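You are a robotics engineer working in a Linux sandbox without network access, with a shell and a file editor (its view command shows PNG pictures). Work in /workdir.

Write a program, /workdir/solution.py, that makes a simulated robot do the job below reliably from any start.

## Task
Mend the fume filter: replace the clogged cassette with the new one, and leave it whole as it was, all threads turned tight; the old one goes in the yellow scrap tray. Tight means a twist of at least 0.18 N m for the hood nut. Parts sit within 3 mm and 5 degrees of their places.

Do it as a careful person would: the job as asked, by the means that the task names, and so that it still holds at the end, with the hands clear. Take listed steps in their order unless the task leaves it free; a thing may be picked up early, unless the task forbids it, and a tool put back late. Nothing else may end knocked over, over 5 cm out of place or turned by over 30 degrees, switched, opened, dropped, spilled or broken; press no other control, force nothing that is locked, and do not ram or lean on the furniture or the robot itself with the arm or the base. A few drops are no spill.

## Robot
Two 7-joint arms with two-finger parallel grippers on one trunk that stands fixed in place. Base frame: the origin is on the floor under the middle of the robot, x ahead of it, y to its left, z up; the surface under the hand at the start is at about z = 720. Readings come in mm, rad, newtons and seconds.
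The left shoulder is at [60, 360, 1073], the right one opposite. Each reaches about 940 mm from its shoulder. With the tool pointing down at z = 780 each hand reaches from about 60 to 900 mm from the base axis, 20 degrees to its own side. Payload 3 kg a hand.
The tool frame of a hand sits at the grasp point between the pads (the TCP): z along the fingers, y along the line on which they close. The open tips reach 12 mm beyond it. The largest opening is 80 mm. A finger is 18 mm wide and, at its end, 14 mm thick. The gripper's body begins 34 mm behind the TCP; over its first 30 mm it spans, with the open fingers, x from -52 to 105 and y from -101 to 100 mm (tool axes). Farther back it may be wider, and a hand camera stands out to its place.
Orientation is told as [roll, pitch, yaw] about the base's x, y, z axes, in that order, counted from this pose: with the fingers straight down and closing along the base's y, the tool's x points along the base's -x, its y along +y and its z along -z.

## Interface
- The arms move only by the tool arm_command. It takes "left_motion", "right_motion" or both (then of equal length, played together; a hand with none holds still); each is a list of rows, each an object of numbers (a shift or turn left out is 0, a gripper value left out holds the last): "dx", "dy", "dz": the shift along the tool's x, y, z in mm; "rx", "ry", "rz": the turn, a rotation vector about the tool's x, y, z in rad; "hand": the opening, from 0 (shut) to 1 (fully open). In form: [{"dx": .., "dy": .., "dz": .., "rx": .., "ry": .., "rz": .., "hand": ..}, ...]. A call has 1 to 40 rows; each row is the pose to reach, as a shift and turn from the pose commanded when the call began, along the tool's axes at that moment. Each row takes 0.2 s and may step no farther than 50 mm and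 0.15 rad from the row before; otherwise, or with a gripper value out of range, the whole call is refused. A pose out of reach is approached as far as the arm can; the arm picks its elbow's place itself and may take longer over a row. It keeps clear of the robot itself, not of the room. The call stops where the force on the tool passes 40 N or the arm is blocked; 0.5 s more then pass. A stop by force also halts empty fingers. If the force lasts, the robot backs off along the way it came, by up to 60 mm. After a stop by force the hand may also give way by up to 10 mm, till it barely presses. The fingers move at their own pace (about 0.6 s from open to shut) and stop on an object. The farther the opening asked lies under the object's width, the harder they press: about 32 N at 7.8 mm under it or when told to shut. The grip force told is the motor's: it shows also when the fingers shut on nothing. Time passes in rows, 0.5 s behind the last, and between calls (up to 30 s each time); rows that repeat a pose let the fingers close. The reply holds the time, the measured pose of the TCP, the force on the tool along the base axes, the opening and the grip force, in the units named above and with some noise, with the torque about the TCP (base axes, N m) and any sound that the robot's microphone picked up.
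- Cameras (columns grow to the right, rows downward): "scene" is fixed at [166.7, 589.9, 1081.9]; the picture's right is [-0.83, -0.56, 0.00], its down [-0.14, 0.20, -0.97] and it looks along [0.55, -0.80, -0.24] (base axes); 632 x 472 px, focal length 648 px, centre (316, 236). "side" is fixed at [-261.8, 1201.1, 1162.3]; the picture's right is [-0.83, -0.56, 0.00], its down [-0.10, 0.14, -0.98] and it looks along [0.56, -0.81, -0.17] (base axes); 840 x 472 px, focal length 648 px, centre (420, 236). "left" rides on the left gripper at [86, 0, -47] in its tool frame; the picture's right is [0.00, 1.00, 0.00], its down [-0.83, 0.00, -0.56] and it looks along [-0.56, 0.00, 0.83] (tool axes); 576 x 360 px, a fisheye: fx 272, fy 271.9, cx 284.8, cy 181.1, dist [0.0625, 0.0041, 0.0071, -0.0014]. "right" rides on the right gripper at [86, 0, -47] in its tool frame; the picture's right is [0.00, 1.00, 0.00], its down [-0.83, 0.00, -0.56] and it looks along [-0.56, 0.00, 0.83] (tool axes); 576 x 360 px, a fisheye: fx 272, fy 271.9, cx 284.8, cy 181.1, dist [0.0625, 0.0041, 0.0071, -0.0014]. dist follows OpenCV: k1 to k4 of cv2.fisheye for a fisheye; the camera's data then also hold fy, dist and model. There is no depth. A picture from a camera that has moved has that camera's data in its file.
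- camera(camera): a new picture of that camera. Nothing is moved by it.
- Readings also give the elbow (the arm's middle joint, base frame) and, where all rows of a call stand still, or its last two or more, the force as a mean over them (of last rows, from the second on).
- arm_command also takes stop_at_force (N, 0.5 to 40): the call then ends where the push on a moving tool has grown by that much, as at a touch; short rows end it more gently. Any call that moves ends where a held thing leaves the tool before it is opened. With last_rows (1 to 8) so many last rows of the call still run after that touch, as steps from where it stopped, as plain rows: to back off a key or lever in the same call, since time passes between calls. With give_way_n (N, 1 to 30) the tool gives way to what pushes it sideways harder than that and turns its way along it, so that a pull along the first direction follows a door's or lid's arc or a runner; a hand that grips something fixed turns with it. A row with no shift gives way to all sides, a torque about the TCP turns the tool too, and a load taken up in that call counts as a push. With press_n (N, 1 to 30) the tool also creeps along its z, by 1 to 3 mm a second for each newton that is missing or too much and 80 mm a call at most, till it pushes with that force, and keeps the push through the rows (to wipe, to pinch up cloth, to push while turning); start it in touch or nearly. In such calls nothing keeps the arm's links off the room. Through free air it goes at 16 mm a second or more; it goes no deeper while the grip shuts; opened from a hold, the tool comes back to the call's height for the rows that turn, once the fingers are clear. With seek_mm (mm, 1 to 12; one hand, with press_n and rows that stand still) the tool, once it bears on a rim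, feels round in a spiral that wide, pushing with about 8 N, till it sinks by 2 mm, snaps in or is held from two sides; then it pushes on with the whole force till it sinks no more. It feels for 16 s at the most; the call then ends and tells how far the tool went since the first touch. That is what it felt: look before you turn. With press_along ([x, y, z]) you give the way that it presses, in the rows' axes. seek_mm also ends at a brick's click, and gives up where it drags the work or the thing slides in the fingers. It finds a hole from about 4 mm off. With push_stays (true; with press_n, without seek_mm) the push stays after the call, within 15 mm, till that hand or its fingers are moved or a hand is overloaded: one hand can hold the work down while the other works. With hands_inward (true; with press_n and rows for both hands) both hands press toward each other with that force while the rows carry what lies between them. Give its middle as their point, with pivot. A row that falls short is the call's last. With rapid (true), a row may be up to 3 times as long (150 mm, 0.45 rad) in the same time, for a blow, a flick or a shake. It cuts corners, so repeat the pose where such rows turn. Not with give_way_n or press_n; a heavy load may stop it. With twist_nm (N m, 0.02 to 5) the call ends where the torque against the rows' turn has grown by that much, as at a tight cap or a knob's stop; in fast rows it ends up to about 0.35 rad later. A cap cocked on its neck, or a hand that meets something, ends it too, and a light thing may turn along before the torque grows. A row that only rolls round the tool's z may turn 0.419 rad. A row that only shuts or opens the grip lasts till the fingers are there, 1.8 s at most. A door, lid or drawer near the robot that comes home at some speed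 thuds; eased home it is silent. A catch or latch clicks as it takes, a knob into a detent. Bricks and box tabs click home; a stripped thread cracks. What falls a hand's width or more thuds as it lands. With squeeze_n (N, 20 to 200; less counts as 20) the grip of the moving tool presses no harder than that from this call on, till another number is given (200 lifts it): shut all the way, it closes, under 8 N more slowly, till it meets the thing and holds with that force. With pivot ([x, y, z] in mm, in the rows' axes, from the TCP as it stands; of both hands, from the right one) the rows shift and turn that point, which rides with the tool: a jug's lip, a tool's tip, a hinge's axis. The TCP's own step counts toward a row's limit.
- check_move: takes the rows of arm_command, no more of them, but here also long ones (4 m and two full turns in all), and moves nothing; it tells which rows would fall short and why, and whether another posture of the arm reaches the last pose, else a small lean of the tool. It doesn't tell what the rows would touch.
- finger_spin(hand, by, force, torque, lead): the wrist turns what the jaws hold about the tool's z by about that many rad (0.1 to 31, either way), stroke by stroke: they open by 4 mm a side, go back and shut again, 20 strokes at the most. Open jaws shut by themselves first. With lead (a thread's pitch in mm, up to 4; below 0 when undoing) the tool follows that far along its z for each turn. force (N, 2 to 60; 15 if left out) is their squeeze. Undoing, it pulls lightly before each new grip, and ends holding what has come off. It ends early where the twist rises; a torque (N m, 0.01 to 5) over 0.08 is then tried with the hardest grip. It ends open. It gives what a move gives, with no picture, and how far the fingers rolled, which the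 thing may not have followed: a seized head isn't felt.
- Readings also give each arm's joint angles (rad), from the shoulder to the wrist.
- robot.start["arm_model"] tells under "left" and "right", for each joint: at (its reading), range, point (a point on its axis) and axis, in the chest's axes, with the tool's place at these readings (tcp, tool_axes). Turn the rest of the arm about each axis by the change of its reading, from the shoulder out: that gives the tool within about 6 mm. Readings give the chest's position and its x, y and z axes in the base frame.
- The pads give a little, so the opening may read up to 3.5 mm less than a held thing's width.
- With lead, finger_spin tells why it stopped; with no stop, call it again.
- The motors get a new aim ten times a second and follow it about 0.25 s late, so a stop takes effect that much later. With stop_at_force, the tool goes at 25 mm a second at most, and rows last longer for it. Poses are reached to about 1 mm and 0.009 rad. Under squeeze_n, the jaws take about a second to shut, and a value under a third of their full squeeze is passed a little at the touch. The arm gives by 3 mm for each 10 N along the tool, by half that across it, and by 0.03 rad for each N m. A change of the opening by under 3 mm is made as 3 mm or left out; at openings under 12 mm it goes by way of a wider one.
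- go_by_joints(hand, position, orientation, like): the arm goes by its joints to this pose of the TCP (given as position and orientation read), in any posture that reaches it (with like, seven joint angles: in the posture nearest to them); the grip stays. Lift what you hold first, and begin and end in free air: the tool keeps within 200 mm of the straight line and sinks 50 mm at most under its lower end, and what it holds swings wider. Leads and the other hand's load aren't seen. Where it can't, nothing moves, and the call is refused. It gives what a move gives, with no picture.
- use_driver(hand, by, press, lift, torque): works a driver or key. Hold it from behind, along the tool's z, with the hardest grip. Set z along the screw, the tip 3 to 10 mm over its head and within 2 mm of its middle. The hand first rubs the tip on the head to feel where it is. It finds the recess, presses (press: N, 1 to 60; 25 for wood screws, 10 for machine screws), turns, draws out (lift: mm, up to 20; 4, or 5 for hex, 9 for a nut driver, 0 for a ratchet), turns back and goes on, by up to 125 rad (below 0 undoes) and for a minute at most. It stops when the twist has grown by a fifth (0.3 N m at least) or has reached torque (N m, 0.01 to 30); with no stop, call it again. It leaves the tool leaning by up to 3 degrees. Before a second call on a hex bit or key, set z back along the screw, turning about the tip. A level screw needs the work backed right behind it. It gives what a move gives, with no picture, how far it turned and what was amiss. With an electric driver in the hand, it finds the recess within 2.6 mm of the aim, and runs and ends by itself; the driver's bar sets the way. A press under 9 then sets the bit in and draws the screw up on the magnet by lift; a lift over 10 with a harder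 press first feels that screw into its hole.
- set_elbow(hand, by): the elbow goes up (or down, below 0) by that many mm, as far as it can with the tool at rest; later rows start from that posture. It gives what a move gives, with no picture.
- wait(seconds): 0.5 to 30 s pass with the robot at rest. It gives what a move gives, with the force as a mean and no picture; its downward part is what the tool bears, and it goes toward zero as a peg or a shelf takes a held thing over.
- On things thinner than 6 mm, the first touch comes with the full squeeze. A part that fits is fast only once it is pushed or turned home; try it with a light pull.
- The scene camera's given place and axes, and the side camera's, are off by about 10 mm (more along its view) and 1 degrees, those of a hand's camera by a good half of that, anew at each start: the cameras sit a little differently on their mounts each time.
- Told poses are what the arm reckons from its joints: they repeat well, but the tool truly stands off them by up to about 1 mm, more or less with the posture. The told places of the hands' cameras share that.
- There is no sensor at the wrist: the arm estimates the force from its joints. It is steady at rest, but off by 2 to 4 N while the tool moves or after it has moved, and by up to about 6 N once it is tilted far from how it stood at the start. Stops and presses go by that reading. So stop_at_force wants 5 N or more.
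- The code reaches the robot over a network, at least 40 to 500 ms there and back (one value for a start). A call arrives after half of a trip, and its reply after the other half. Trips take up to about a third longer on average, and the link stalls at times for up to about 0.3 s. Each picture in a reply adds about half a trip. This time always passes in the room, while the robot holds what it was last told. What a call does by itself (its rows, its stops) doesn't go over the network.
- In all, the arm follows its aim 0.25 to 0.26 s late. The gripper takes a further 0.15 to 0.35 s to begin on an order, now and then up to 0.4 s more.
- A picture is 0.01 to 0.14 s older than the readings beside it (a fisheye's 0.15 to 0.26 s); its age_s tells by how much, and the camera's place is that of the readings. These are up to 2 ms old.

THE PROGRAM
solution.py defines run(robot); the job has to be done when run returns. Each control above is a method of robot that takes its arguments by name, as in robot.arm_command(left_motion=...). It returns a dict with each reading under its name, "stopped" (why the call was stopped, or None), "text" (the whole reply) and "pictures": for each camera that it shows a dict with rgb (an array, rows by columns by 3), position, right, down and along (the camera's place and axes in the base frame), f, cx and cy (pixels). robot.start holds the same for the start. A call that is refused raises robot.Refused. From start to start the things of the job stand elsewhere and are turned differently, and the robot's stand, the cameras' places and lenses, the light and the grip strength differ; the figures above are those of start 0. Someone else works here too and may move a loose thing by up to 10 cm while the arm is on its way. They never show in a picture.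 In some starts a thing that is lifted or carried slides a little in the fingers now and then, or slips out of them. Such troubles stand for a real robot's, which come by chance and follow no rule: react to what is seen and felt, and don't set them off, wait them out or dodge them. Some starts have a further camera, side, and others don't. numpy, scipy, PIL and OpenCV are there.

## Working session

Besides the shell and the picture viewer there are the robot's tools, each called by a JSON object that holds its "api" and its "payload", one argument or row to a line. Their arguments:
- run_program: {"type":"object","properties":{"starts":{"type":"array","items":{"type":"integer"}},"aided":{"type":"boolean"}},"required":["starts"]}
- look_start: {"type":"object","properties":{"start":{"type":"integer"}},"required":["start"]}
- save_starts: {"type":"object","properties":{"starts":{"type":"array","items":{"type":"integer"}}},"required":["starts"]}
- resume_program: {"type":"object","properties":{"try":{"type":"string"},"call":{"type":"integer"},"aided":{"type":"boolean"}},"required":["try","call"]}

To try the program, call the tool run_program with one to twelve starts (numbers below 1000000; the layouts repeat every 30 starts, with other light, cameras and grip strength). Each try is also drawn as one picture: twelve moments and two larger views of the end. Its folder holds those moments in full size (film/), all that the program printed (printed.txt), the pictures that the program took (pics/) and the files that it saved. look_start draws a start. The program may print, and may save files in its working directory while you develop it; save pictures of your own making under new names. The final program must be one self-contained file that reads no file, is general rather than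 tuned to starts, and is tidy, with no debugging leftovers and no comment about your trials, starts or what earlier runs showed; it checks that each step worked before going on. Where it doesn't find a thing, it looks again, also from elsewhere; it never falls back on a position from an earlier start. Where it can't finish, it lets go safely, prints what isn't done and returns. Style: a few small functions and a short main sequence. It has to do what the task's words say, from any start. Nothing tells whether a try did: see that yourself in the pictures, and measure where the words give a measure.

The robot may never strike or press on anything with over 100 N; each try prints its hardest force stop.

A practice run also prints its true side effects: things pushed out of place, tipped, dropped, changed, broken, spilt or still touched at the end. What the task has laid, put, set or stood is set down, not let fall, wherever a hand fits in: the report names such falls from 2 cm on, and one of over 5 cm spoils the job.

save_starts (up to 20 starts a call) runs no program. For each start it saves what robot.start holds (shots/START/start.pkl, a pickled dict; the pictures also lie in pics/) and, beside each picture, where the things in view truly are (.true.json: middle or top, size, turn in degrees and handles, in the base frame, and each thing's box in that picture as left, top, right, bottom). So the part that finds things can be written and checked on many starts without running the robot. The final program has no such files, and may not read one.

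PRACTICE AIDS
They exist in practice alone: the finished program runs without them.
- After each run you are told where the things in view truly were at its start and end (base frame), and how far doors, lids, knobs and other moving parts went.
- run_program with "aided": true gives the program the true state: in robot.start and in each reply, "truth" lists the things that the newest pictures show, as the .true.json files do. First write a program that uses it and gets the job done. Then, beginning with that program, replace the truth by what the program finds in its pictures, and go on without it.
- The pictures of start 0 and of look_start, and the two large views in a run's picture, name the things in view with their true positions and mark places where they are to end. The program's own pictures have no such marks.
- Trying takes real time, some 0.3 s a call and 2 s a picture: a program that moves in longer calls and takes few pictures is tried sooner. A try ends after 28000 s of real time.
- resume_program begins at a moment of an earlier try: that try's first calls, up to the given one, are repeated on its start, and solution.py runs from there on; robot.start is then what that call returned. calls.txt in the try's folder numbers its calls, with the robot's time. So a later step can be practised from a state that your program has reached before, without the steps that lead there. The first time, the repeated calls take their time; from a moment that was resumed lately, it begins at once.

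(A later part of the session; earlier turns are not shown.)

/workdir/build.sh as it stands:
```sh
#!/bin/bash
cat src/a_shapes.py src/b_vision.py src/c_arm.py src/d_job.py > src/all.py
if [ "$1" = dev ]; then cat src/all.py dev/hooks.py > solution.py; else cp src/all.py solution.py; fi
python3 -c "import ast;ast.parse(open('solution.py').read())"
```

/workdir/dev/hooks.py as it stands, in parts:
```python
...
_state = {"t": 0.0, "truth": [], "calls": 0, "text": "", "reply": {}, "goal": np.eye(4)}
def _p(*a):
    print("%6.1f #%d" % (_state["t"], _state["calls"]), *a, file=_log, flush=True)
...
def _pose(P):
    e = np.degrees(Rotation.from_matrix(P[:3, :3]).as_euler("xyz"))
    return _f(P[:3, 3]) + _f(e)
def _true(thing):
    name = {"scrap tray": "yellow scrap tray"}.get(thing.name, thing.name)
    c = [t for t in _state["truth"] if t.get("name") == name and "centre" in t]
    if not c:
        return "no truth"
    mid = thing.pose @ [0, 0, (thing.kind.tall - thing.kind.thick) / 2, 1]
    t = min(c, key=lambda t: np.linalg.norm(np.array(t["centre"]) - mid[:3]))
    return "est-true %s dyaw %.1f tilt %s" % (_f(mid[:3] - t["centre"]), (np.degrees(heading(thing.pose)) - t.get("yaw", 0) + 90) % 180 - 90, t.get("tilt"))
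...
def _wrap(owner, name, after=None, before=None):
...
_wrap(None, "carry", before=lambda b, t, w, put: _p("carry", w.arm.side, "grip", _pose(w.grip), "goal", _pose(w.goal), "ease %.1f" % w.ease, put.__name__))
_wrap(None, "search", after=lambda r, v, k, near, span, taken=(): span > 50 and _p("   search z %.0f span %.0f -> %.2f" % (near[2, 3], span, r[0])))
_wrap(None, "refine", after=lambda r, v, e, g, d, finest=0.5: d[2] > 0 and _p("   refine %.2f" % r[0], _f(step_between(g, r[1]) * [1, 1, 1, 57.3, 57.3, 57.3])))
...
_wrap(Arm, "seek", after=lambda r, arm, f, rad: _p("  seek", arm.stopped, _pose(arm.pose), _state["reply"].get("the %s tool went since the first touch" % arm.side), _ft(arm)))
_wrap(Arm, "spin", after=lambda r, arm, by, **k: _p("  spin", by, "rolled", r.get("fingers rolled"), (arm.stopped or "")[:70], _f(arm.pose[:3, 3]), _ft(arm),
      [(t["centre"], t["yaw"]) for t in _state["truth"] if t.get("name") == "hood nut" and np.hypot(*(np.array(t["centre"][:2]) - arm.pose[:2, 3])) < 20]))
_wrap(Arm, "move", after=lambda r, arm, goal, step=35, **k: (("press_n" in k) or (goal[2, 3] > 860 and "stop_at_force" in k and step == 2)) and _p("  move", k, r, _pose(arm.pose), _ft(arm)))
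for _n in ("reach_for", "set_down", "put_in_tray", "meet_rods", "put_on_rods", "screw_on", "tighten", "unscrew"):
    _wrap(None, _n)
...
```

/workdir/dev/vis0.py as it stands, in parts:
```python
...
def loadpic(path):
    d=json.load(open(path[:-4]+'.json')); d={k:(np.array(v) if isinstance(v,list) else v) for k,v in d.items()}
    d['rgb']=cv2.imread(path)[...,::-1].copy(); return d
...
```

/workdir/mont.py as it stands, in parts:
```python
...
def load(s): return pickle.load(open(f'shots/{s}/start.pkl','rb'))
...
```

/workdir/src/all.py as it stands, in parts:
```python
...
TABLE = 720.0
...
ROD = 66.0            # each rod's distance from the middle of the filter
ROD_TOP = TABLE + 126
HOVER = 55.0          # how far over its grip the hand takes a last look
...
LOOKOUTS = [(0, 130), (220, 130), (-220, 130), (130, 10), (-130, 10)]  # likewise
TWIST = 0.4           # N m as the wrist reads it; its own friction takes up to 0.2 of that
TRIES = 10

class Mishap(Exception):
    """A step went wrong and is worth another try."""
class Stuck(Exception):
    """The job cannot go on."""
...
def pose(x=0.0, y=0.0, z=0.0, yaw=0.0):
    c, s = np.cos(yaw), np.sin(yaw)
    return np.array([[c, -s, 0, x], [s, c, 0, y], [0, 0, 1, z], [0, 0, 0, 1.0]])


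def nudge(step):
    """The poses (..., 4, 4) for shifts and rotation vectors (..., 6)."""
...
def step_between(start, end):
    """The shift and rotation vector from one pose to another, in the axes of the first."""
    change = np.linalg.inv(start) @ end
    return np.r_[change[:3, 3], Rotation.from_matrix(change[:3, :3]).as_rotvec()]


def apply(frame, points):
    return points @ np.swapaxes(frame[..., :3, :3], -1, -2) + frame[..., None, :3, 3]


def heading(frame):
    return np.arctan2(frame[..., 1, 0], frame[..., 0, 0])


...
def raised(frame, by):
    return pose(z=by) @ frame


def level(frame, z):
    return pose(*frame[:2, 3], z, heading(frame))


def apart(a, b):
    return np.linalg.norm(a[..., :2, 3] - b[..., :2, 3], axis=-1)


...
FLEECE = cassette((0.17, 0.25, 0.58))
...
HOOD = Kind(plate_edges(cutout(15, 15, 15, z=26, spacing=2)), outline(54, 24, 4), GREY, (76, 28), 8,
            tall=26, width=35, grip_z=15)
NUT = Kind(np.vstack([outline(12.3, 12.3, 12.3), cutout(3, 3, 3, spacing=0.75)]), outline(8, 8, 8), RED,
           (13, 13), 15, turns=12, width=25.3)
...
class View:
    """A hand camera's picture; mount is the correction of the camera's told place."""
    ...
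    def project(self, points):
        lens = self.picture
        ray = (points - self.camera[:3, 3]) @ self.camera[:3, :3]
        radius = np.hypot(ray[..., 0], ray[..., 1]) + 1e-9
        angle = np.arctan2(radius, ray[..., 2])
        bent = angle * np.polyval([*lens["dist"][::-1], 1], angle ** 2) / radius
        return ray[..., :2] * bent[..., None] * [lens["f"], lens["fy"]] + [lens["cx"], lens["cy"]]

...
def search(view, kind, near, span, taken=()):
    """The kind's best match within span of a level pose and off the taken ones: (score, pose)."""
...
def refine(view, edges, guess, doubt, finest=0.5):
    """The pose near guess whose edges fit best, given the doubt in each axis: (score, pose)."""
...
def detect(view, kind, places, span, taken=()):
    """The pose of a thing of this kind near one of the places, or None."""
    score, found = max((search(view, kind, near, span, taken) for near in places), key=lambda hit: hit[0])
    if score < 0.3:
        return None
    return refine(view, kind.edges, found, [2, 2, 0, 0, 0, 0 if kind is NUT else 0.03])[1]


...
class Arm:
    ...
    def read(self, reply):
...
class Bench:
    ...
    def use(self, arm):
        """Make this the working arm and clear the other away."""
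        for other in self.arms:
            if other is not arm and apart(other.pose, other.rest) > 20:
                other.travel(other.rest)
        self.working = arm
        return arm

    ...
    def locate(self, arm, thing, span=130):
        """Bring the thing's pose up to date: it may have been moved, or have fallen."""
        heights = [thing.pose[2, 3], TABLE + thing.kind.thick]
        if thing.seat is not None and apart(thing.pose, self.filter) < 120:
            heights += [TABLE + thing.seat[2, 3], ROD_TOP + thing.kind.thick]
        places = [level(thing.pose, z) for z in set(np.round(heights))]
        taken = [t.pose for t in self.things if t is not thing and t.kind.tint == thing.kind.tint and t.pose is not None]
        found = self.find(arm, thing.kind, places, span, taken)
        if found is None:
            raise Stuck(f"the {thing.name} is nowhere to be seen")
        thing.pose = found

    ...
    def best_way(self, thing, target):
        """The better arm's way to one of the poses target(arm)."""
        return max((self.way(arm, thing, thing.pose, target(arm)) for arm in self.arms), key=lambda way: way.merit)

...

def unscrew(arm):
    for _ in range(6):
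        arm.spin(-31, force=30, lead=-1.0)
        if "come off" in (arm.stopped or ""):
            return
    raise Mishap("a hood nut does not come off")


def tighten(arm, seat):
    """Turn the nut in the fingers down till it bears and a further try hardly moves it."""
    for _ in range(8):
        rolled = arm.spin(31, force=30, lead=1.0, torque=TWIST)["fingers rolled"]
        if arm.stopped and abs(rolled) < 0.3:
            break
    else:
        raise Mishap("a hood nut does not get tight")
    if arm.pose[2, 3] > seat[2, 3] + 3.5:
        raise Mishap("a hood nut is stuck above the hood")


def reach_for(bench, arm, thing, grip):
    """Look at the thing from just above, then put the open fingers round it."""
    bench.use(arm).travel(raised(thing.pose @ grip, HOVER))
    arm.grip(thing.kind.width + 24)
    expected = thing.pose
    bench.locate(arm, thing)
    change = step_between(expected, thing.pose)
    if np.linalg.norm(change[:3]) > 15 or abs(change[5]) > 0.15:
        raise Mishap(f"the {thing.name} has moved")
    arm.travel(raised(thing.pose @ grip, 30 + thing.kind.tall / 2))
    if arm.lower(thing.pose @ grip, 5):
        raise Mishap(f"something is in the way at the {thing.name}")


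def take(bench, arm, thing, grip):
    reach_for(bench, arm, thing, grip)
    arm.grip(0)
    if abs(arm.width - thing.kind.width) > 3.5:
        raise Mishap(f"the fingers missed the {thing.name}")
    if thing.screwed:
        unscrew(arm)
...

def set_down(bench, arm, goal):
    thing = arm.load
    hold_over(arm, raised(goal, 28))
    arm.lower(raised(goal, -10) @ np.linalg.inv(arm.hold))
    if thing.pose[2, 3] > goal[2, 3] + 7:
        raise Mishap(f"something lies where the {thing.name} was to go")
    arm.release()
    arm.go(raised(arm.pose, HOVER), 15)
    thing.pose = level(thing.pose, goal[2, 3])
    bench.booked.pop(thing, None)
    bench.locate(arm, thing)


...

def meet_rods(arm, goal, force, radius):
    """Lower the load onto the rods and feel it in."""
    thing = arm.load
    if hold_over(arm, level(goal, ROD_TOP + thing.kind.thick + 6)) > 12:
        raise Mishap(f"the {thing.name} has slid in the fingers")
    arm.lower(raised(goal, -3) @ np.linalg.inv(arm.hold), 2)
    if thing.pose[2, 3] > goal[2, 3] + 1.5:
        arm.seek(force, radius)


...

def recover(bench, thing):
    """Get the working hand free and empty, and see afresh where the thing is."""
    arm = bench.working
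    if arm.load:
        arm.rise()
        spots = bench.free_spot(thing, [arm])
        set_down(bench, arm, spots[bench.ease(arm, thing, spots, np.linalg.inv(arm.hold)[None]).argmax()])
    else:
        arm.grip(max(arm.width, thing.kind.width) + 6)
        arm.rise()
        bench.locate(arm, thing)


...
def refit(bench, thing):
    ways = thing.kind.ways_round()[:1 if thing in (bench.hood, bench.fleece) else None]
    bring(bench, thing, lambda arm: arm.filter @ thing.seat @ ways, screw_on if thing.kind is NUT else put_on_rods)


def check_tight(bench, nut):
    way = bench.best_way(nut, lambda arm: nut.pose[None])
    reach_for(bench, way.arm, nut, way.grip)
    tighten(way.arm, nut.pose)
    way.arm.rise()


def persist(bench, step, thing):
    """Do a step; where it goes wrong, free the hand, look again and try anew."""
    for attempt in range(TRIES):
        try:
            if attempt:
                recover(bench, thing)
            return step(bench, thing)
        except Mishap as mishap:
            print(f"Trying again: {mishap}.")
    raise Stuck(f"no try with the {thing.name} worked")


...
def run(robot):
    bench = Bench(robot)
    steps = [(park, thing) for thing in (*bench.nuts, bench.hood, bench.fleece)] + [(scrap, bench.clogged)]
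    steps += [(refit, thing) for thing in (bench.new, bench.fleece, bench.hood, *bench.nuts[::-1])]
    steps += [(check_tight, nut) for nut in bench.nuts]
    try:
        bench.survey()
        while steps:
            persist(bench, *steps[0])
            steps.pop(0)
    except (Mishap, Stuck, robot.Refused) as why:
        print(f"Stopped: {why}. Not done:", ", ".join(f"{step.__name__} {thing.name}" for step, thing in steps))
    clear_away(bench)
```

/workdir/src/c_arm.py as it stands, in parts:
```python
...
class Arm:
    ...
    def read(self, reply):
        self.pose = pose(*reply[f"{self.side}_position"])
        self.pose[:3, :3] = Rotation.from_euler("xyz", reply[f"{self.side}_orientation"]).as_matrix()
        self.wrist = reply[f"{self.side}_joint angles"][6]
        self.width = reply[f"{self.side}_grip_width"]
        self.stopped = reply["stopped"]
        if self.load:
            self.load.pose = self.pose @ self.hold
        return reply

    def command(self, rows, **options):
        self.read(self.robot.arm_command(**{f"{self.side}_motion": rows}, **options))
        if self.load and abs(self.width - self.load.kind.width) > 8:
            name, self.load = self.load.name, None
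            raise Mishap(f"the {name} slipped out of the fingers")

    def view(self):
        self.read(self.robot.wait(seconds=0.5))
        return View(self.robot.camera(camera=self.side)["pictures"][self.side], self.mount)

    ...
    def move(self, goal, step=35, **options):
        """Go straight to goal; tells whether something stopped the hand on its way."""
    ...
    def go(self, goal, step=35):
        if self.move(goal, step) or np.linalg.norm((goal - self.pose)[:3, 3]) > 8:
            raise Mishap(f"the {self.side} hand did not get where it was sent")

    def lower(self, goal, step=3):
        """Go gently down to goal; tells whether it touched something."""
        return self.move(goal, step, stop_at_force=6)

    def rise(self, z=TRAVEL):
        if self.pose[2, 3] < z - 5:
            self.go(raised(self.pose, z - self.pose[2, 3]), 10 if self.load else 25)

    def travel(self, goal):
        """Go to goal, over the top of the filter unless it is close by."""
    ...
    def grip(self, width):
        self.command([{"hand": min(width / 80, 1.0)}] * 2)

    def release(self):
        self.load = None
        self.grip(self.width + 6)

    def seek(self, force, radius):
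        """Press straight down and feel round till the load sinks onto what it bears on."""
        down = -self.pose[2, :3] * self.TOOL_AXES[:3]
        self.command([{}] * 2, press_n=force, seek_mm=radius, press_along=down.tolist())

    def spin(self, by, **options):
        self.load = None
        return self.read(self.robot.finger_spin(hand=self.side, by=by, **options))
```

```bash
cd /workdir; for s in 2 4 5 7 10 13 21 26; do echo == $s; grep  "SP 31\|NIP\|SP 0.6\|LATER" runs/015_start$s/log.txt | sed -e "s/the twist at the wrist rose to the torque asked for/ROSE/; s/it turns too hard, or the strokes slip, at about/SLIP/; s/stopped in row/row/; s/(left hand)//; s/(right hand)//; s/; the commanded pose is now the measured one//; s/F\[.*M/M/; s/the torque against the turn//" | cut -c8-150; done; cut -c1-250 runs/015_start26/log.txt; grep "SP -" runs/015_start21/log.txt
```

```text
== 2
#41 SP 31.0 0.3 [-125, 145] rolled 3.299 strokes 4 ROSE [1.1 -0.7 -1.1] 
#43 NIP [-126, 145] wrist -1.306 -1.29 grip 34.1 row 2 : the torque grew by the amount asked M[-0.04 0.24 -0.20] w 25.2
#45 SP 0.6 0.25 [-127, 145] rolled 0.017 strokes 2 ROSE [1.0 -0.5 -1.9] 
#52 SP 31.0 0.3 [-127, -104] rolled 3.735 strokes 4 ROSE [0.4 -0.7 -1.2] 
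#54 NIP [-127, -105] wrist -0.328 -0.312 grip 33.7 row 2 : the torque grew by the amount asked M[-0.27 -0.09 -0.29] w 25.2
#56 SP 0.6 0.25 [-127, -106] rolled 0.017 strokes 2 ROSE [0.3 -0.7 -1.2] 
#60 LATER [-127, -106]
== 4
#41 SP 31.0 0.3 [-117, 63] rolled 3.211 strokes 4 ROSE [0.3 0.3 -0.6] 
#43 NIP [-118, 63] wrist -0.934 -0.951 grip 43.1 row 2 : the torque grew by the amount asked M[0.39 0.25 0.07] w 25.1
#45 SP 0.6 0.25 [-121, 63] rolled 0.017 strokes 2 ROSE [0.3 0.4 -0.9] 
#52 SP 31.0 0.3 [-121, -114] rolled 9.948 strokes 8 None [0.4 -0.2 0.6] 
#54 NIP [-121, -117] wrist -1.292 -1.306 grip 42.4 row 2 : the torque grew by the amount asked M[0.47 -0.02 0.12] w 24.9
#56 SP 0.6 0.25 [-121, -117] rolled 0.017 strokes 2 ROSE [0.5 -0.1 0.5] 
#60 LATER [-121, -117]
== 5
#41 SP 31.0 0.3 [-117, 137] rolled 3.473 strokes 4 ROSE [-0.8 0.2 -0.4] 
#43 NIP [-118, 137] wrist -0.641 -0.654 grip 44.3 row 2 : the torque grew by the amount asked M[-0.23 -0.21 -0.10] w 25.0
#45 SP 0.6 0.25 [-121, 137] rolled 0.017 strokes 2 ROSE [-0.7 0.1 -0.9] 
#52 SP 31.0 0.3 [-121, -110] rolled 4.346 strokes 5 ROSE [-0.5 0.2 -1.7] 
#54 NIP [-121, -110] wrist 0.134 0.12 grip 44.1 row 2 : the torque grew by the amount asked M[0.00 0.03 -0.33] w 25.0
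#56 SP 0.6 0.25 [-121, -111] rolled 0.017 strokes 2 ROSE [-0.4 -0.1 -1.6] 
#60 LATER [-121, -111]
== 7
#41 SP 31.0 0.3 [-116, 64] rolled 4.102 strokes 4 ROSE [-0.8 -0.1 -0.6] 
#43 NIP [-117, 64] wrist -1.035 -1.056 grip 40.4 row 2 : the torque grew by the amount asked M[0.23 -0.06 -0.25] w 25.1
#45 SP 0.6 0.25 [-120, 64] rolled 0.017 strokes 2 ROSE [-0.7 0.1 -0.8] 
#52 SP 31.0 0.3 [-120, -115] rolled 3.107 strokes 4 ROSE [-1.4 -0.1 -0.8] 
#54 NIP [-120, -116] wrist -0.014 -0.021 grip 40.2 row 2 : the torque grew by the amount asked M[0.24 -0.13 -0.17] w 25.3
#56 SP 0.6 0.25 [-120, -116] rolled 0.017 strokes 2 ROSE [-1.3 -0.1 -0.8] 
#60 LATER [-120, -116]
== 10
#41 SP 31.0 0.3 [-117, 178] rolled 4.992 strokes 4 ROSE [0.3 0.9 -0.3] 
#43 NIP [-119, 178] wrist -1.515 -1.545 grip 44.1 row 2 : the torque grew by the amount asked M[0.20 -0.14 -0.10] w 25.0
#45 SP 0.6 0.25 [-121, 178] rolled 0.017 strokes 2 ROSE [0.5 1.2 -0.6] 
#52 SP 31.0 0.3 [-121, -107] rolled 4.468 strokes 4 ROSE [-0.2 0.7 -0.8] 
#54 NIP [-121, -107] wrist -1.641 -1.653 grip 44.3 row 2 : the torque grew by the amount asked M[0.06 0.10 -0.10] w 25.0
#56 SP 0.6 0.25 [-121, -109] rolled 0.017 strokes 2 ROSE [-0.2 0.7 -0.9] 
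#60 LATER [-121, -109]
== 13
#41 SP 31.0 0.3 [-118, 63] rolled 3.299 strokes 4 ROSE [1.3 0.3 0.5] 
#43 NIP [-119, 63] wrist -1.421 -1.4 grip 40.0 row 2 : the torque grew by the amount asked M[0.05 -0.10 0.02] w 24.8
#45 SP 0.6 0.25 [-121, 63] rolled 0.017 strokes 2 ROSE [1.3 0.4 0.6] 
#52 SP 31.0 0.3 [-121, -117] rolled 10.036 strokes 6 ROSE [0.6 0.6 -1.6] 
#54 NIP [-121, -118] wrist -0.967 -0.955 grip 40.2 row 2 : the torque grew by the amount asked M[0.03 -0.22 0.17] w 25.4
#56 SP 0.6 0.25 [-121, -119] rolled 0.593 strokes 2 None [0.6 0.6 -1.8] 
#60 LATER [-121, -119]
== 21
#41 SP 31.0 0.3 [-116, 118] rolled 4.468 strokes 4 ROSE [-1.0 -0.6 -0.4] 
#43 NIP [-121, 118] wrist -1.482 -1.583 grip 42.6 row 3 : the torque grew by the amount asked M[0.03 -0.01 -0.22] w 25.5
#45 SP 0.6 0.25 [-125, 118] rolled 0.14 strokes 2 ROSE [-1.1 -0.6 -0.5] 
#52 SP 31.0 0.3 [-125, -110] rolled 3.805 strokes 6 ROSE [-0.3 -0.3 -0.4] 
#54 NIP [-125, -111] wrist 0.487 0.464 grip 43.1 row 2 : the torque grew by the amount asked M[-0.11 -0.29 -0.37] w 25.2
#56 SP 0.6 0.25 [-125, -114] rolled 0.017 strokes 2 ROSE [-0.5 -0.4 -0.4] 
#60 LATER [-125, -114]
== 26
   1.1 #2    search z 853 span 450 -> 0.55
  33.7 #21 mount 12 [-1.53 -0.41 -0.52 -0.15 -0.10 -0.01] filter [826.0 170.2 720.0][0.0 0.0 89.8]
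  42.0 #26   lower False off [-0.3 -0.2 0.2] F[-1.4 -1.0 2.5] M[0.11 0.00 -0.06] w 48.9 
  72.9 #27 SP -3.2 None [93, -90] rolled -3.194 strokes 4 None [-1.4 0.4 1.0] 
  80.9 #33   lower False off [0.1 0.7 0.7] F[-0.7 -1.7 0.9] M[0.19 0.12 -0.07] w 48.9 
  83.6 #34 SP -3.5 None [93, -90] rolled 0.0 strokes 0 the wrist has no room to roll [-0.9 0.1 0.6] 
  84.6 #35 STOP stopped in row 2 (left hand): the force on the tool passed its limit at 43 N (the readings are from after the stop); the commanded pose is now the measured one
  84.6 #35 !! Mishap the left hand did not get where it was sent in go
  72.7 #27 SP -4.3 None [159, -90] rolled -4.346 strokes 4 None [-1.2 -0.4 -0.1] 
 108.2 #34 SP -3.4 None [159, 118] rolled -3.438 strokes 5 None [0.3 0.3 1.5] 
```

```bash
cd /workdir && ls runs/013_start3/pics | head -80 | tr '\n' ' '; grep -n camera runs/013_start3/calls.txt | head -40 | tr '\n' ' '; cat dev/vis0.py | head -20; cat runs/013_start3/pics/$(ls runs/013_start3/pics | grep json | sed -n 30p) | head -c 900
```

```text
000_left.json 000_left.png 000_right.json 000_right.png 000_scene.json 000_scene.png 000_side.json 000_side.png 002_right.json 002_right.png 007_right.json 007_right.png 011_right.json 011_right.png 014_right.json 014_right.png 018_right.json 018_right.png 022_right.json 022_right.png 026_right.json 026_right.png 028_right.json 028_right.png 034_left.json 034_left.png 037_left.json 037_left.png 041_left.json 041_left.png 044_left.json 044_left.png 048_left.json 048_left.png 052_left.json 052_left.png 054_left.json 054_left.png 059_left.json 059_left.png 074_left.json 074_left.png 081_left.json 081_left.png 086_left.json 086_left.png 101_left.json 101_left.png 107_left.json 107_left.png 113_left.json 113_left.png 121_left.json 121_left.png 127_left.json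 127_left.png 134_left.json 134_left.png 142_left.json 142_left.png 149_left.json 149_left.png 154_right.json 154_right.png 160_left.json 160_left.png 169_left.json 169_left.png 175_left.json 175_left.png 182_right.json 182_right.png 191_right.json 191_right.png 197_right.json 197_right.png 199_right.json 199_right.png 207_left.json 207_left.png 2:2 1.3 s camera 6:6 10.0 s camera 9:9 14.6 s camera 12:12 18.2 s camera 15:15 22.0 s camera 18:18 26.2 s camera 21:21 33.0 s camera 23:23 34.9 s camera 27:27 47.5 s camera 30:30 51.3 s camera 33:33 55.1 s camera 36:36 58.9 s camera 39:39 63.1 s camera 42:42 70.0 s camera 44:44 71.8 s camera 48:48 85.8 s camera 59:59 285.0 s camera 65:65 293.2 s camera 70:70 301.2 s camera 82:82 506.6 s camera 88:88 515.0 s camera 93:93 522.4 s camera 101:101 537.7 s camera 107:107 546.2 s camera 113:113 554.7 s camera 121:121 569.9 s camera 127:127 578.6 s camera 132:132 589.1 s camera 138:138 601.3 s camera 146:146 617.4 s camera 152:152 625.9 s camera 159:159 641.5 s camera 167:167 658.0 s camera 173:173 666.7 s camera 175:175 669.7 s camera 182:182 684.6 s camera 190:190 700.0 s camera 197:197 714.1 s camera 203:203 723.8 s camera 211:211 739.3 s camera import numpy as np, cv2, json, pickle
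from scipy.spatial.transform import Rotation as Rot
def loadpic(path):
    d=json.load(open(path[:-4]+'.json')); d={k:(np.array(v) if isinstance(v,list) else v) for k,v in d.items()}
    d['rgb']=cv2.imread(path)[...,::-1].copy(); return d
def project(p,X,cal=np.zeros(6)):
    Rc=np.column_stack([p['right'],p['down'],p['along']]); o=p['position']+Rc@cal[:3]; Rc=Rc@Rot.from_rotvec(cal[3:]).as_matrix()
    q=(X-o)@Rc; r=np.hypot(q[...,0],q[...,1])+1e-9; t=np.arctan2(r,q[...,2])
    k=p['dist']; td=t*(1+k[0]*t**2+k[1]*t**4+k[2]*t**6+k[3]*t**8)
    return np.stack([p['cx']+p['f']*td*q[...,0]/r,p['cy']+p['fy']*td*q[...,1]/r],-1)
def ortho(p,x0,x1,y0,y1,z,res=1.,cal=np.zeros(6)):
    xs=np.arange(x1,x0,-res); ys=np.arange(y1,y0,-res)
    X=np.stack(np.broadcast_arrays(xs[:,None],ys[None,:],z),-1)
    uv=project(p,X,cal).astype(np.float32)
    return cv2.remap(p['rgb'],uv[...,0],uv[...,1],cv2.INTER_CUBIC)
{"position": [630.3, 369.1, 825.3], "right": [0.0057, 1.0, -0.0033], "down": [0.8275, -0.0028, 0.5615], "along": [0.5615, -0.0059, -0.8275], "f": 272.0, "cx": 284.8, "cy": 181.1, "fy": 271.9, "dist": [0.0625, 0.0041, 0.0071, -0.0014], "model": "fisheye", "age_s": 0.222}
```

```bash
cd /workdir && cat > t11.py <<'EOF'
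import sys; sys.path.insert(0,'dev')
from vis0 import loadpic
exec(open('src/all.py').read())
mount=np.array([1.79,-2.72,5.68,*np.radians([-0.23,0.30,-0.11])])
def hand_of(p):
    # tool pose from the told camera
    C=View(p).camera; T=np.eye(4); T[:3,:3]=np.column_stack([[0,1,0],[-0.829,0,-0.559],[-0.559,0,0.829]]); T[:3,3]=[86,0,-47]
    return C@np.linalg.inv(T)@np.diag([-1,1,-1,1.])
ims=[]
for n,kind,hold in ((121,HOOD,pose(0,0,-15)),(142,FLEECE,pose(4,0,1)),(101,NUT,pose())):
    p=loadpic(f'runs/013_start3/pics/{n:03d}_left.png'); v=View(p,mount); H=hand_of(p)
    im=cv2.resize(p['rgb'][...,::-1],None,fx=3,fy=3,interpolation=cv2.INTER_CUBIC)
    for q in v.project(apply(H@hold,kind.edges[:,:3])): cv2.circle(im,tuple(np.round(q*3+1).astype(int)),2,(0,255,0),-1)
    ims.append(im[150:1000,500:1220])
cv2.imwrite('v/a.png',np.hstack(ims))
EOF
python3 t11.py
```

```text
(no output)
```

View /workdir/v/a.png

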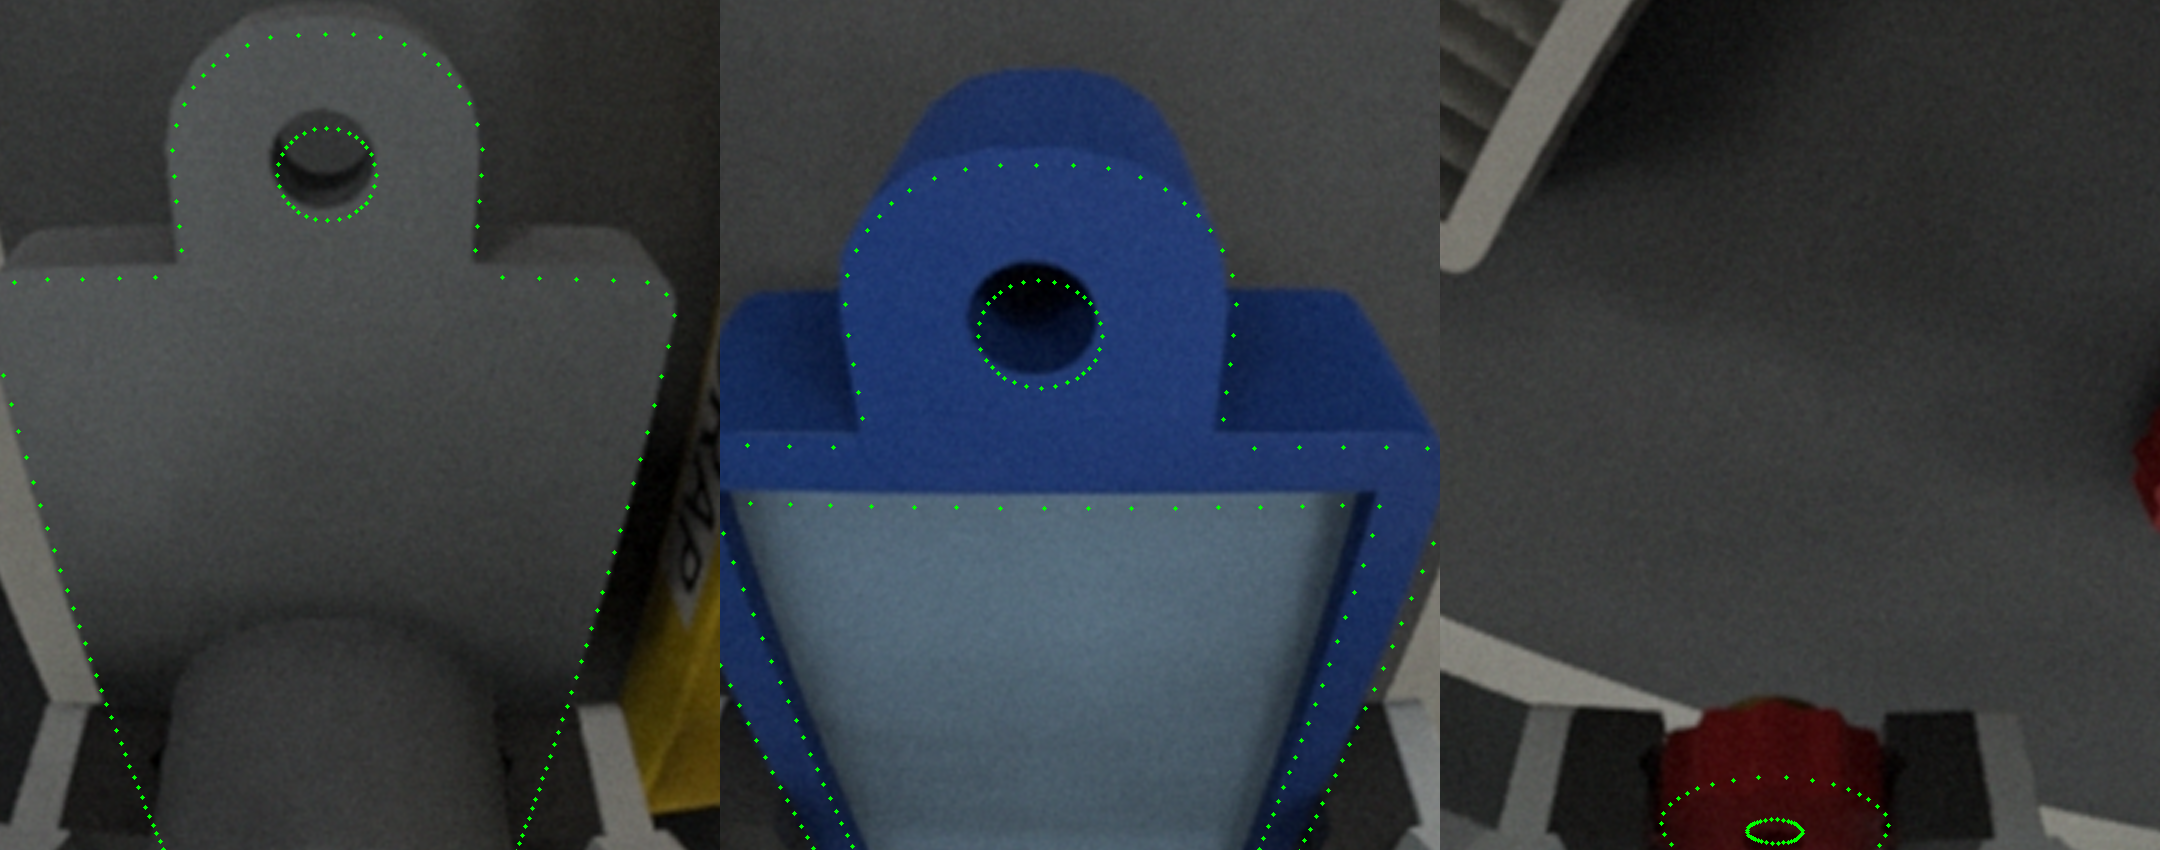

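```bash
cd /workdir && python3 - <<'EOF'
p='src/a_shapes.py'; s=open(p).read()
s=s.replace("TWIST = 0.4           # N m as the wrist reads it; its own friction takes up to 0.2 of that\nTRIES = 10","TWIST = 0.25          # N m at the wrist that tell that a nut bears on the hood\nNIP = 0.42            # the further turn that it then gets, with the hardest grip\nTRIES = 8")
open(p,'w').write(s)

p='src/b_vision.py'; s=open(p).read()
s=s.replace('''    """The pose of a thing of this kind near one of the places, or None."""
    score, found = max((search(view, kind, near, span, taken) for near in places), key=lambda hit: hit[0])
''','''    """The pose of a thing of this kind near one of the places (the likeliest first), or None."""
    hits = [search(view, kind, near, span, taken) for near in places]
    score, found = max(hits, key=lambda hit: hit[0] + 0.1 * (hit is hits[0]))
''')
open(p,'w').write(s)

p='src/c_arm.py'; s=open(p).read()
s=s.replace('''            name, self.load = self.load.name, None
            raise Mishap(f"the {name} slipped out of the fingers")''','''            lost, self.load = self.load, None
            lost.pose = level(lost.pose, TABLE + lost.kind.thick)
            raise Mishap(f"the {lost.name} slipped out of the fingers")''')
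s=s.replace('''        self.stopped = reply["stopped"]''','''        self.stopped = reply["stopped"] or ""''')
a=s.index("    def spin(self")
s=s[:a]+'''    def spin(self, by, **options):
        """Turn what is between the fingers; tells why it stopped. At full stretch the hand leans out."""
        for _ in range(4):
            self.read(self.robot.finger_spin(hand=self.side, by=by, force=30, **options))
            if "no room" not in self.stopped:
                break
            self.release()
            outward = (self.pose - self.shoulder)[:2, 3] / apart(self.pose, self.shoulder)
            axis = np.array([outward[1], -outward[0], 0]) @ self.pose[:3, :3]
            self.go(self.pose @ nudge([0, 0, 0, *0.025 * axis]))
        return self.stopped
'''
open(p,'w').write(s)

p='src/d_job.py'; s=open(p).read()
s=s.replace("places = [level(thing.pose, z) for z in set(np.round(heights))]","places = [level(thing.pose, z) for z in dict.fromkeys(np.round(heights))]")
a=s.index("def unscrew("); b=s.index("def set_down(")
s=s[:a]+'''def unscrew(arm):
    if not any("come off" in arm.spin(-31, lead=-1.0) for _ in range(6)):
        raise Mishap("a hood nut does not come off")


def bears(arm, by):
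    """Turn the nut down by that much at most; tells whether its twist has risen."""
    why = arm.spin(by, torque=TWIST)
    if why and "twist" not in why and "too hard" not in why:
        raise Mishap(f"turning a hood nut failed ({why})")
    return bool(why)


def straddle(arm, thing, hand):
    """Put the open fingers round the thing."""
    arm.travel(raised(hand, 30 + thing.kind.tall / 2))
    arm.grip(thing.kind.width + 24)
    if arm.lower(hand, 5):
        raise Mishap(f"something is in the way at the {thing.name}")


def take(bench, arm, thing, grip):
    """Look at the thing from just above, grip it, unscrew it if need be, and lift it."""
    bench.use(arm).travel(raised(thing.pose @ grip, HOVER))
    expected = thing.pose
    bench.locate(arm, thing)
    change = step_between(expected, thing.pose)
    if np.linalg.norm(change[:3]) > 15 or abs(change[5]) > 0.15:
        raise Mishap(f"the {thing.name} has moved")
    straddle(arm, thing, thing.pose @ grip)
    arm.grip(0)
    if abs(arm.width - thing.kind.width) > 3.5:
        raise Mishap(f"the fingers missed the {thing.name}")
    if thing.screwed:
        unscrew(arm)
        thing.screwed = False
    arm.load, arm.hold = thing, np.linalg.inv(grip)
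    arm.rise()


def hold_over(arm, place):
    """Bring the load to place, allowing for how it lies in the fingers; returns how far it has slid."""
    kind, before = arm.load.kind, arm.hold
    arm.travel(raised(place, 12) @ np.linalg.inv(before))
    seen = (apply(before, kind.edges[:, :3])[:, 0] < 0) | (kind.edges[:, 2] > 0) | (kind is NUT)
    turn = pose(yaw=heading(before))
    edges = np.hstack([apply(turn, kind.edges[seen, i:i + 3]) for i in (0, 3)])
    doubt = [0.5, 0.3, 4, 0, 0, 0] if kind is NUT else [6, 0.5, 4, 0, 0.08, 0.05 if kind is HOOD else 0.003]
    score, found = refine(arm.view(), edges, arm.pose @ before @ turn.T, doubt, 0.25)
    now = np.linalg.inv(arm.pose) @ found @ turn
    slide = np.linalg.norm(step_between(before, now) * [1, 1, 1, ROD, ROD, ROD])
    if score > 0.25 and slide > 4:
        arm.hold = now
    arm.go(place @ np.linalg.inv(arm.hold), 10)
    return slide if score > 0.25 else np.inf


'''+s[b:]
a=s.index("def meet_rods("); b=s.index("def recover(")
s=s[:a]+'''def meet_rods(arm, goal, force, radius, play):
    """Lower the load onto the rods and feel it in, unless it has slid by more than play."""
    thing = arm.load
    if hold_over(arm, level(goal, ROD_TOP + thing.kind.thick + 6)) > play:
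        raise Mishap(f"the {thing.name} has slid in the fingers")
    arm.lower(raised(goal, -3) @ np.linalg.inv(arm.hold), 2)
    if thing.pose[2, 3] > goal[2, 3] + 1.5:
        arm.seek(force, radius)


def check_seat(arm, thing, seat):
    """Lift the open hand and see that the thing lies level on its seat."""
    arm.go(raised(arm.pose, HOVER + 10), 15)
    doubt = [0.3, 0.3, 3, 0, 0, 0] if thing.kind is NUT else [2, 2, 3, 0.02, 0.03, 0.03]
    score, found = refine(arm.view(), thing.kind.edges, seat, doubt)
    miss = step_between(seat, found)
    thing.pose = seat
    if score < 0.35 or np.linalg.norm(miss[:3]) > 3.5 or np.linalg.norm(miss[3:]) > 0.06:
        raise Mishap(f"the {thing.name} is not on its seat")


def put_on_rods(bench, arm, goal):
    thing = arm.load
    meet_rods(arm, goal, force=6, radius=5, play=12)
    if thing.pose[2, 3] > goal[2, 3] + 4:
        raise Mishap(f"the {thing.name} does not go down the rods")
    arm.release()
    check_seat(arm, thing, goal)


def start_thread(bench, arm, goal):
    nut = arm.load
    meet_rods(arm, goal, force=5, radius=4, play=4)
    arm.move(arm.pose @ pose(yaw=-2), press_n=5)
    if not arm.move(raised(arm.pose, 8), 2, stop_at_force=6):
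        raise Mishap("a hood nut has not caught its thread")
    arm.release()
    nut.screwed = True
    arm.rise()


'''+s[b:]
s=s.replace("screw_on if thing.kind","start_thread if thing.kind")
a=s.index("def check_tight("); b=s.index("def persist(")
s=s[:a]+'''def tighten(bench, nut):
    """Run the nut down till it bears, nip it up, and feel that it turns no more."""
    way = bench.best_way(nut, lambda arm: arm.filter @ nut.seat[None])
    arm, hand = bench.use(way.arm), way.goal @ way.grip
    straddle(arm, nut, raised(hand, 1))
    for _ in range(8):
        if bears(arm, 31):
            arm.grip(0)
            arm.move(arm.pose @ pose(yaw=-NIP))
            arm.release()
            if bears(arm, 0.6):
                return check_seat(arm, nut, way.goal)
        arm.go(raised(hand, 1))
    raise Mishap("a hood nut does not get tight")


'''+s[b:]
s=s.replace("steps += [(check_tight, nut) for nut in bench.nuts]","steps += [(tighten, nut) for nut in (*bench.nuts, bench.nuts[0])]")
open(p,'w').write(s)

p='dev/hooks.py'; s=open(p).read()
a=s.index('_wrap(Arm, "spin"'); b=s.index('_wrap(Arm, "move"')
s=s[:a]+'''def _yaws():
    return [(int(t["yaw"]), int(t["centre"][2])) for t in sorted([t for t in _state["truth"] if t.get("name") == "hood nut"], key=lambda t: -t["centre"][1])]
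_wrap(Arm, "spin", after=lambda r, arm, by, **k: _p("  spin", by, "rolled", _state["reply"].get("fingers rolled"), _state["reply"].get("strokes"), r[:40], _pose(arm.pose), _yaws(), "CRACK" if "crack" in _state["text"] else ""))
_wrap(None, "check_seat", after=lambda r, arm, t, seat: _p("  seated", _true(t), _yaws()))
'''+s[b:]
s=s.replace('("reach_for", "set_down", "put_in_tray", "meet_rods", "put_on_rods", "screw_on", "tighten", "unscrew")','("straddle", "set_down", "put_in_tray", "meet_rods", "put_on_rods", "start_thread", "tighten", "unscrew", "bears")')
s=s.replace('''            return r
        return call''','''            if "thud" in r.get("text", "") or "crack" in r.get("text", ""):
                _p("SOUND", [l for l in r["text"].splitlines() if "thud" in l or "crack" in l])
            if _state["t"] > 2300 and not _state.get("late"):
                _state["late"] = 1; raise Stuck("dev time limit")
            return r
        return call''')
s=s.replace('span > 50 and _p("   search','span > 50 and (r[0] < 0.55) and _p("   search')
open(p,'w').write(s)
EOF
./build.sh dev; python3 - <<'EOF'
exec(open('/workdir/src/all.py').read())
# lean direction check: fingers (hand -z) must point outward after the lean
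P=pose(826,104,853,-1.0); sh=pose(60,360)
outward=(P-sh)[:2,3]/apart(P,sh); axis=np.array([outward[1],-outward[0],0])@P[:3,:3]
Q=P@nudge([0,0,0,*0.025*axis]); print(outward,-Q[:3,2])
EOF
grep -n "def way_to" -A9 src/c_arm.py
```

```text
[ 0.94843537 -0.31697057] [ 0.02370841 -0.00792344 -0.99968752]
57:    def way_to(self, goal, step):
58-        """Poses along a straight line, turning the way round that the wrist allows."""
59-        start, end = (np.r_[p[:3, 3], Rotation.from_matrix(p[:3, :3]).as_euler("xyz")] for p in (self.pose, goal))
60-        roll = self.sign * (self.wrist_for(goal) - self.wrist_for(self.pose, self.wrist))
61-        end[5] = start[5] + roll + wrap(end[5] - start[5] - roll)
62-        count = int(max(np.linalg.norm(end[:3] - start[:3]) / step, np.linalg.norm(end[3:] - start[3:]) / 0.12))
63-        return [nudge([*p[:3], *Rotation.from_euler("xyz", p[3:]).as_rotvec()])
64-                for p in np.linspace(start, end, count + 2)[1:]]
65-
66-    def move(self, goal, step=35, **options):
```

```bash
cd /workdir && python3 - <<'EOF'
p='src/d_job.py'; s=open(p).read()
s=s.replace('''    arm, hand = bench.use(way.arm), way.goal @ way.grip
    straddle(arm, nut, raised(hand, 1))
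    for _ in range(8):
        if bears(arm, 31):
            arm.grip(0)
            arm.move(arm.pose @ pose(yaw=-NIP))
            arm.release()
            if bears(arm, 0.6):
                return check_seat(arm, nut, way.goal)
        arm.go(raised(hand, 1))
''','''    arm, hand = bench.use(way.arm), raised(way.goal @ way.grip, 1)
    straddle(arm, nut, hand)
    for _ in range(8):
        down = bears(arm, 31)
        arm.go(hand)
        if down:
            arm.grip(0)
            arm.move(hand @ pose(yaw=-NIP))
            arm.release()
            if bears(arm, 0.6):
                return check_seat(arm, nut, way.goal)
''')
s=s.replace('''    bench.use(arm).travel(raised(thing.pose @ grip, HOVER))
    expected = thing.pose
''','''    bench.use(arm).travel(raised(thing.pose @ grip, HOVER))
    arm.grip(thing.kind.width + 24)
    expected = thing.pose
''')
open(p,'w').write(s)
EOF
./build.sh dev
```

```text
(no output)
```

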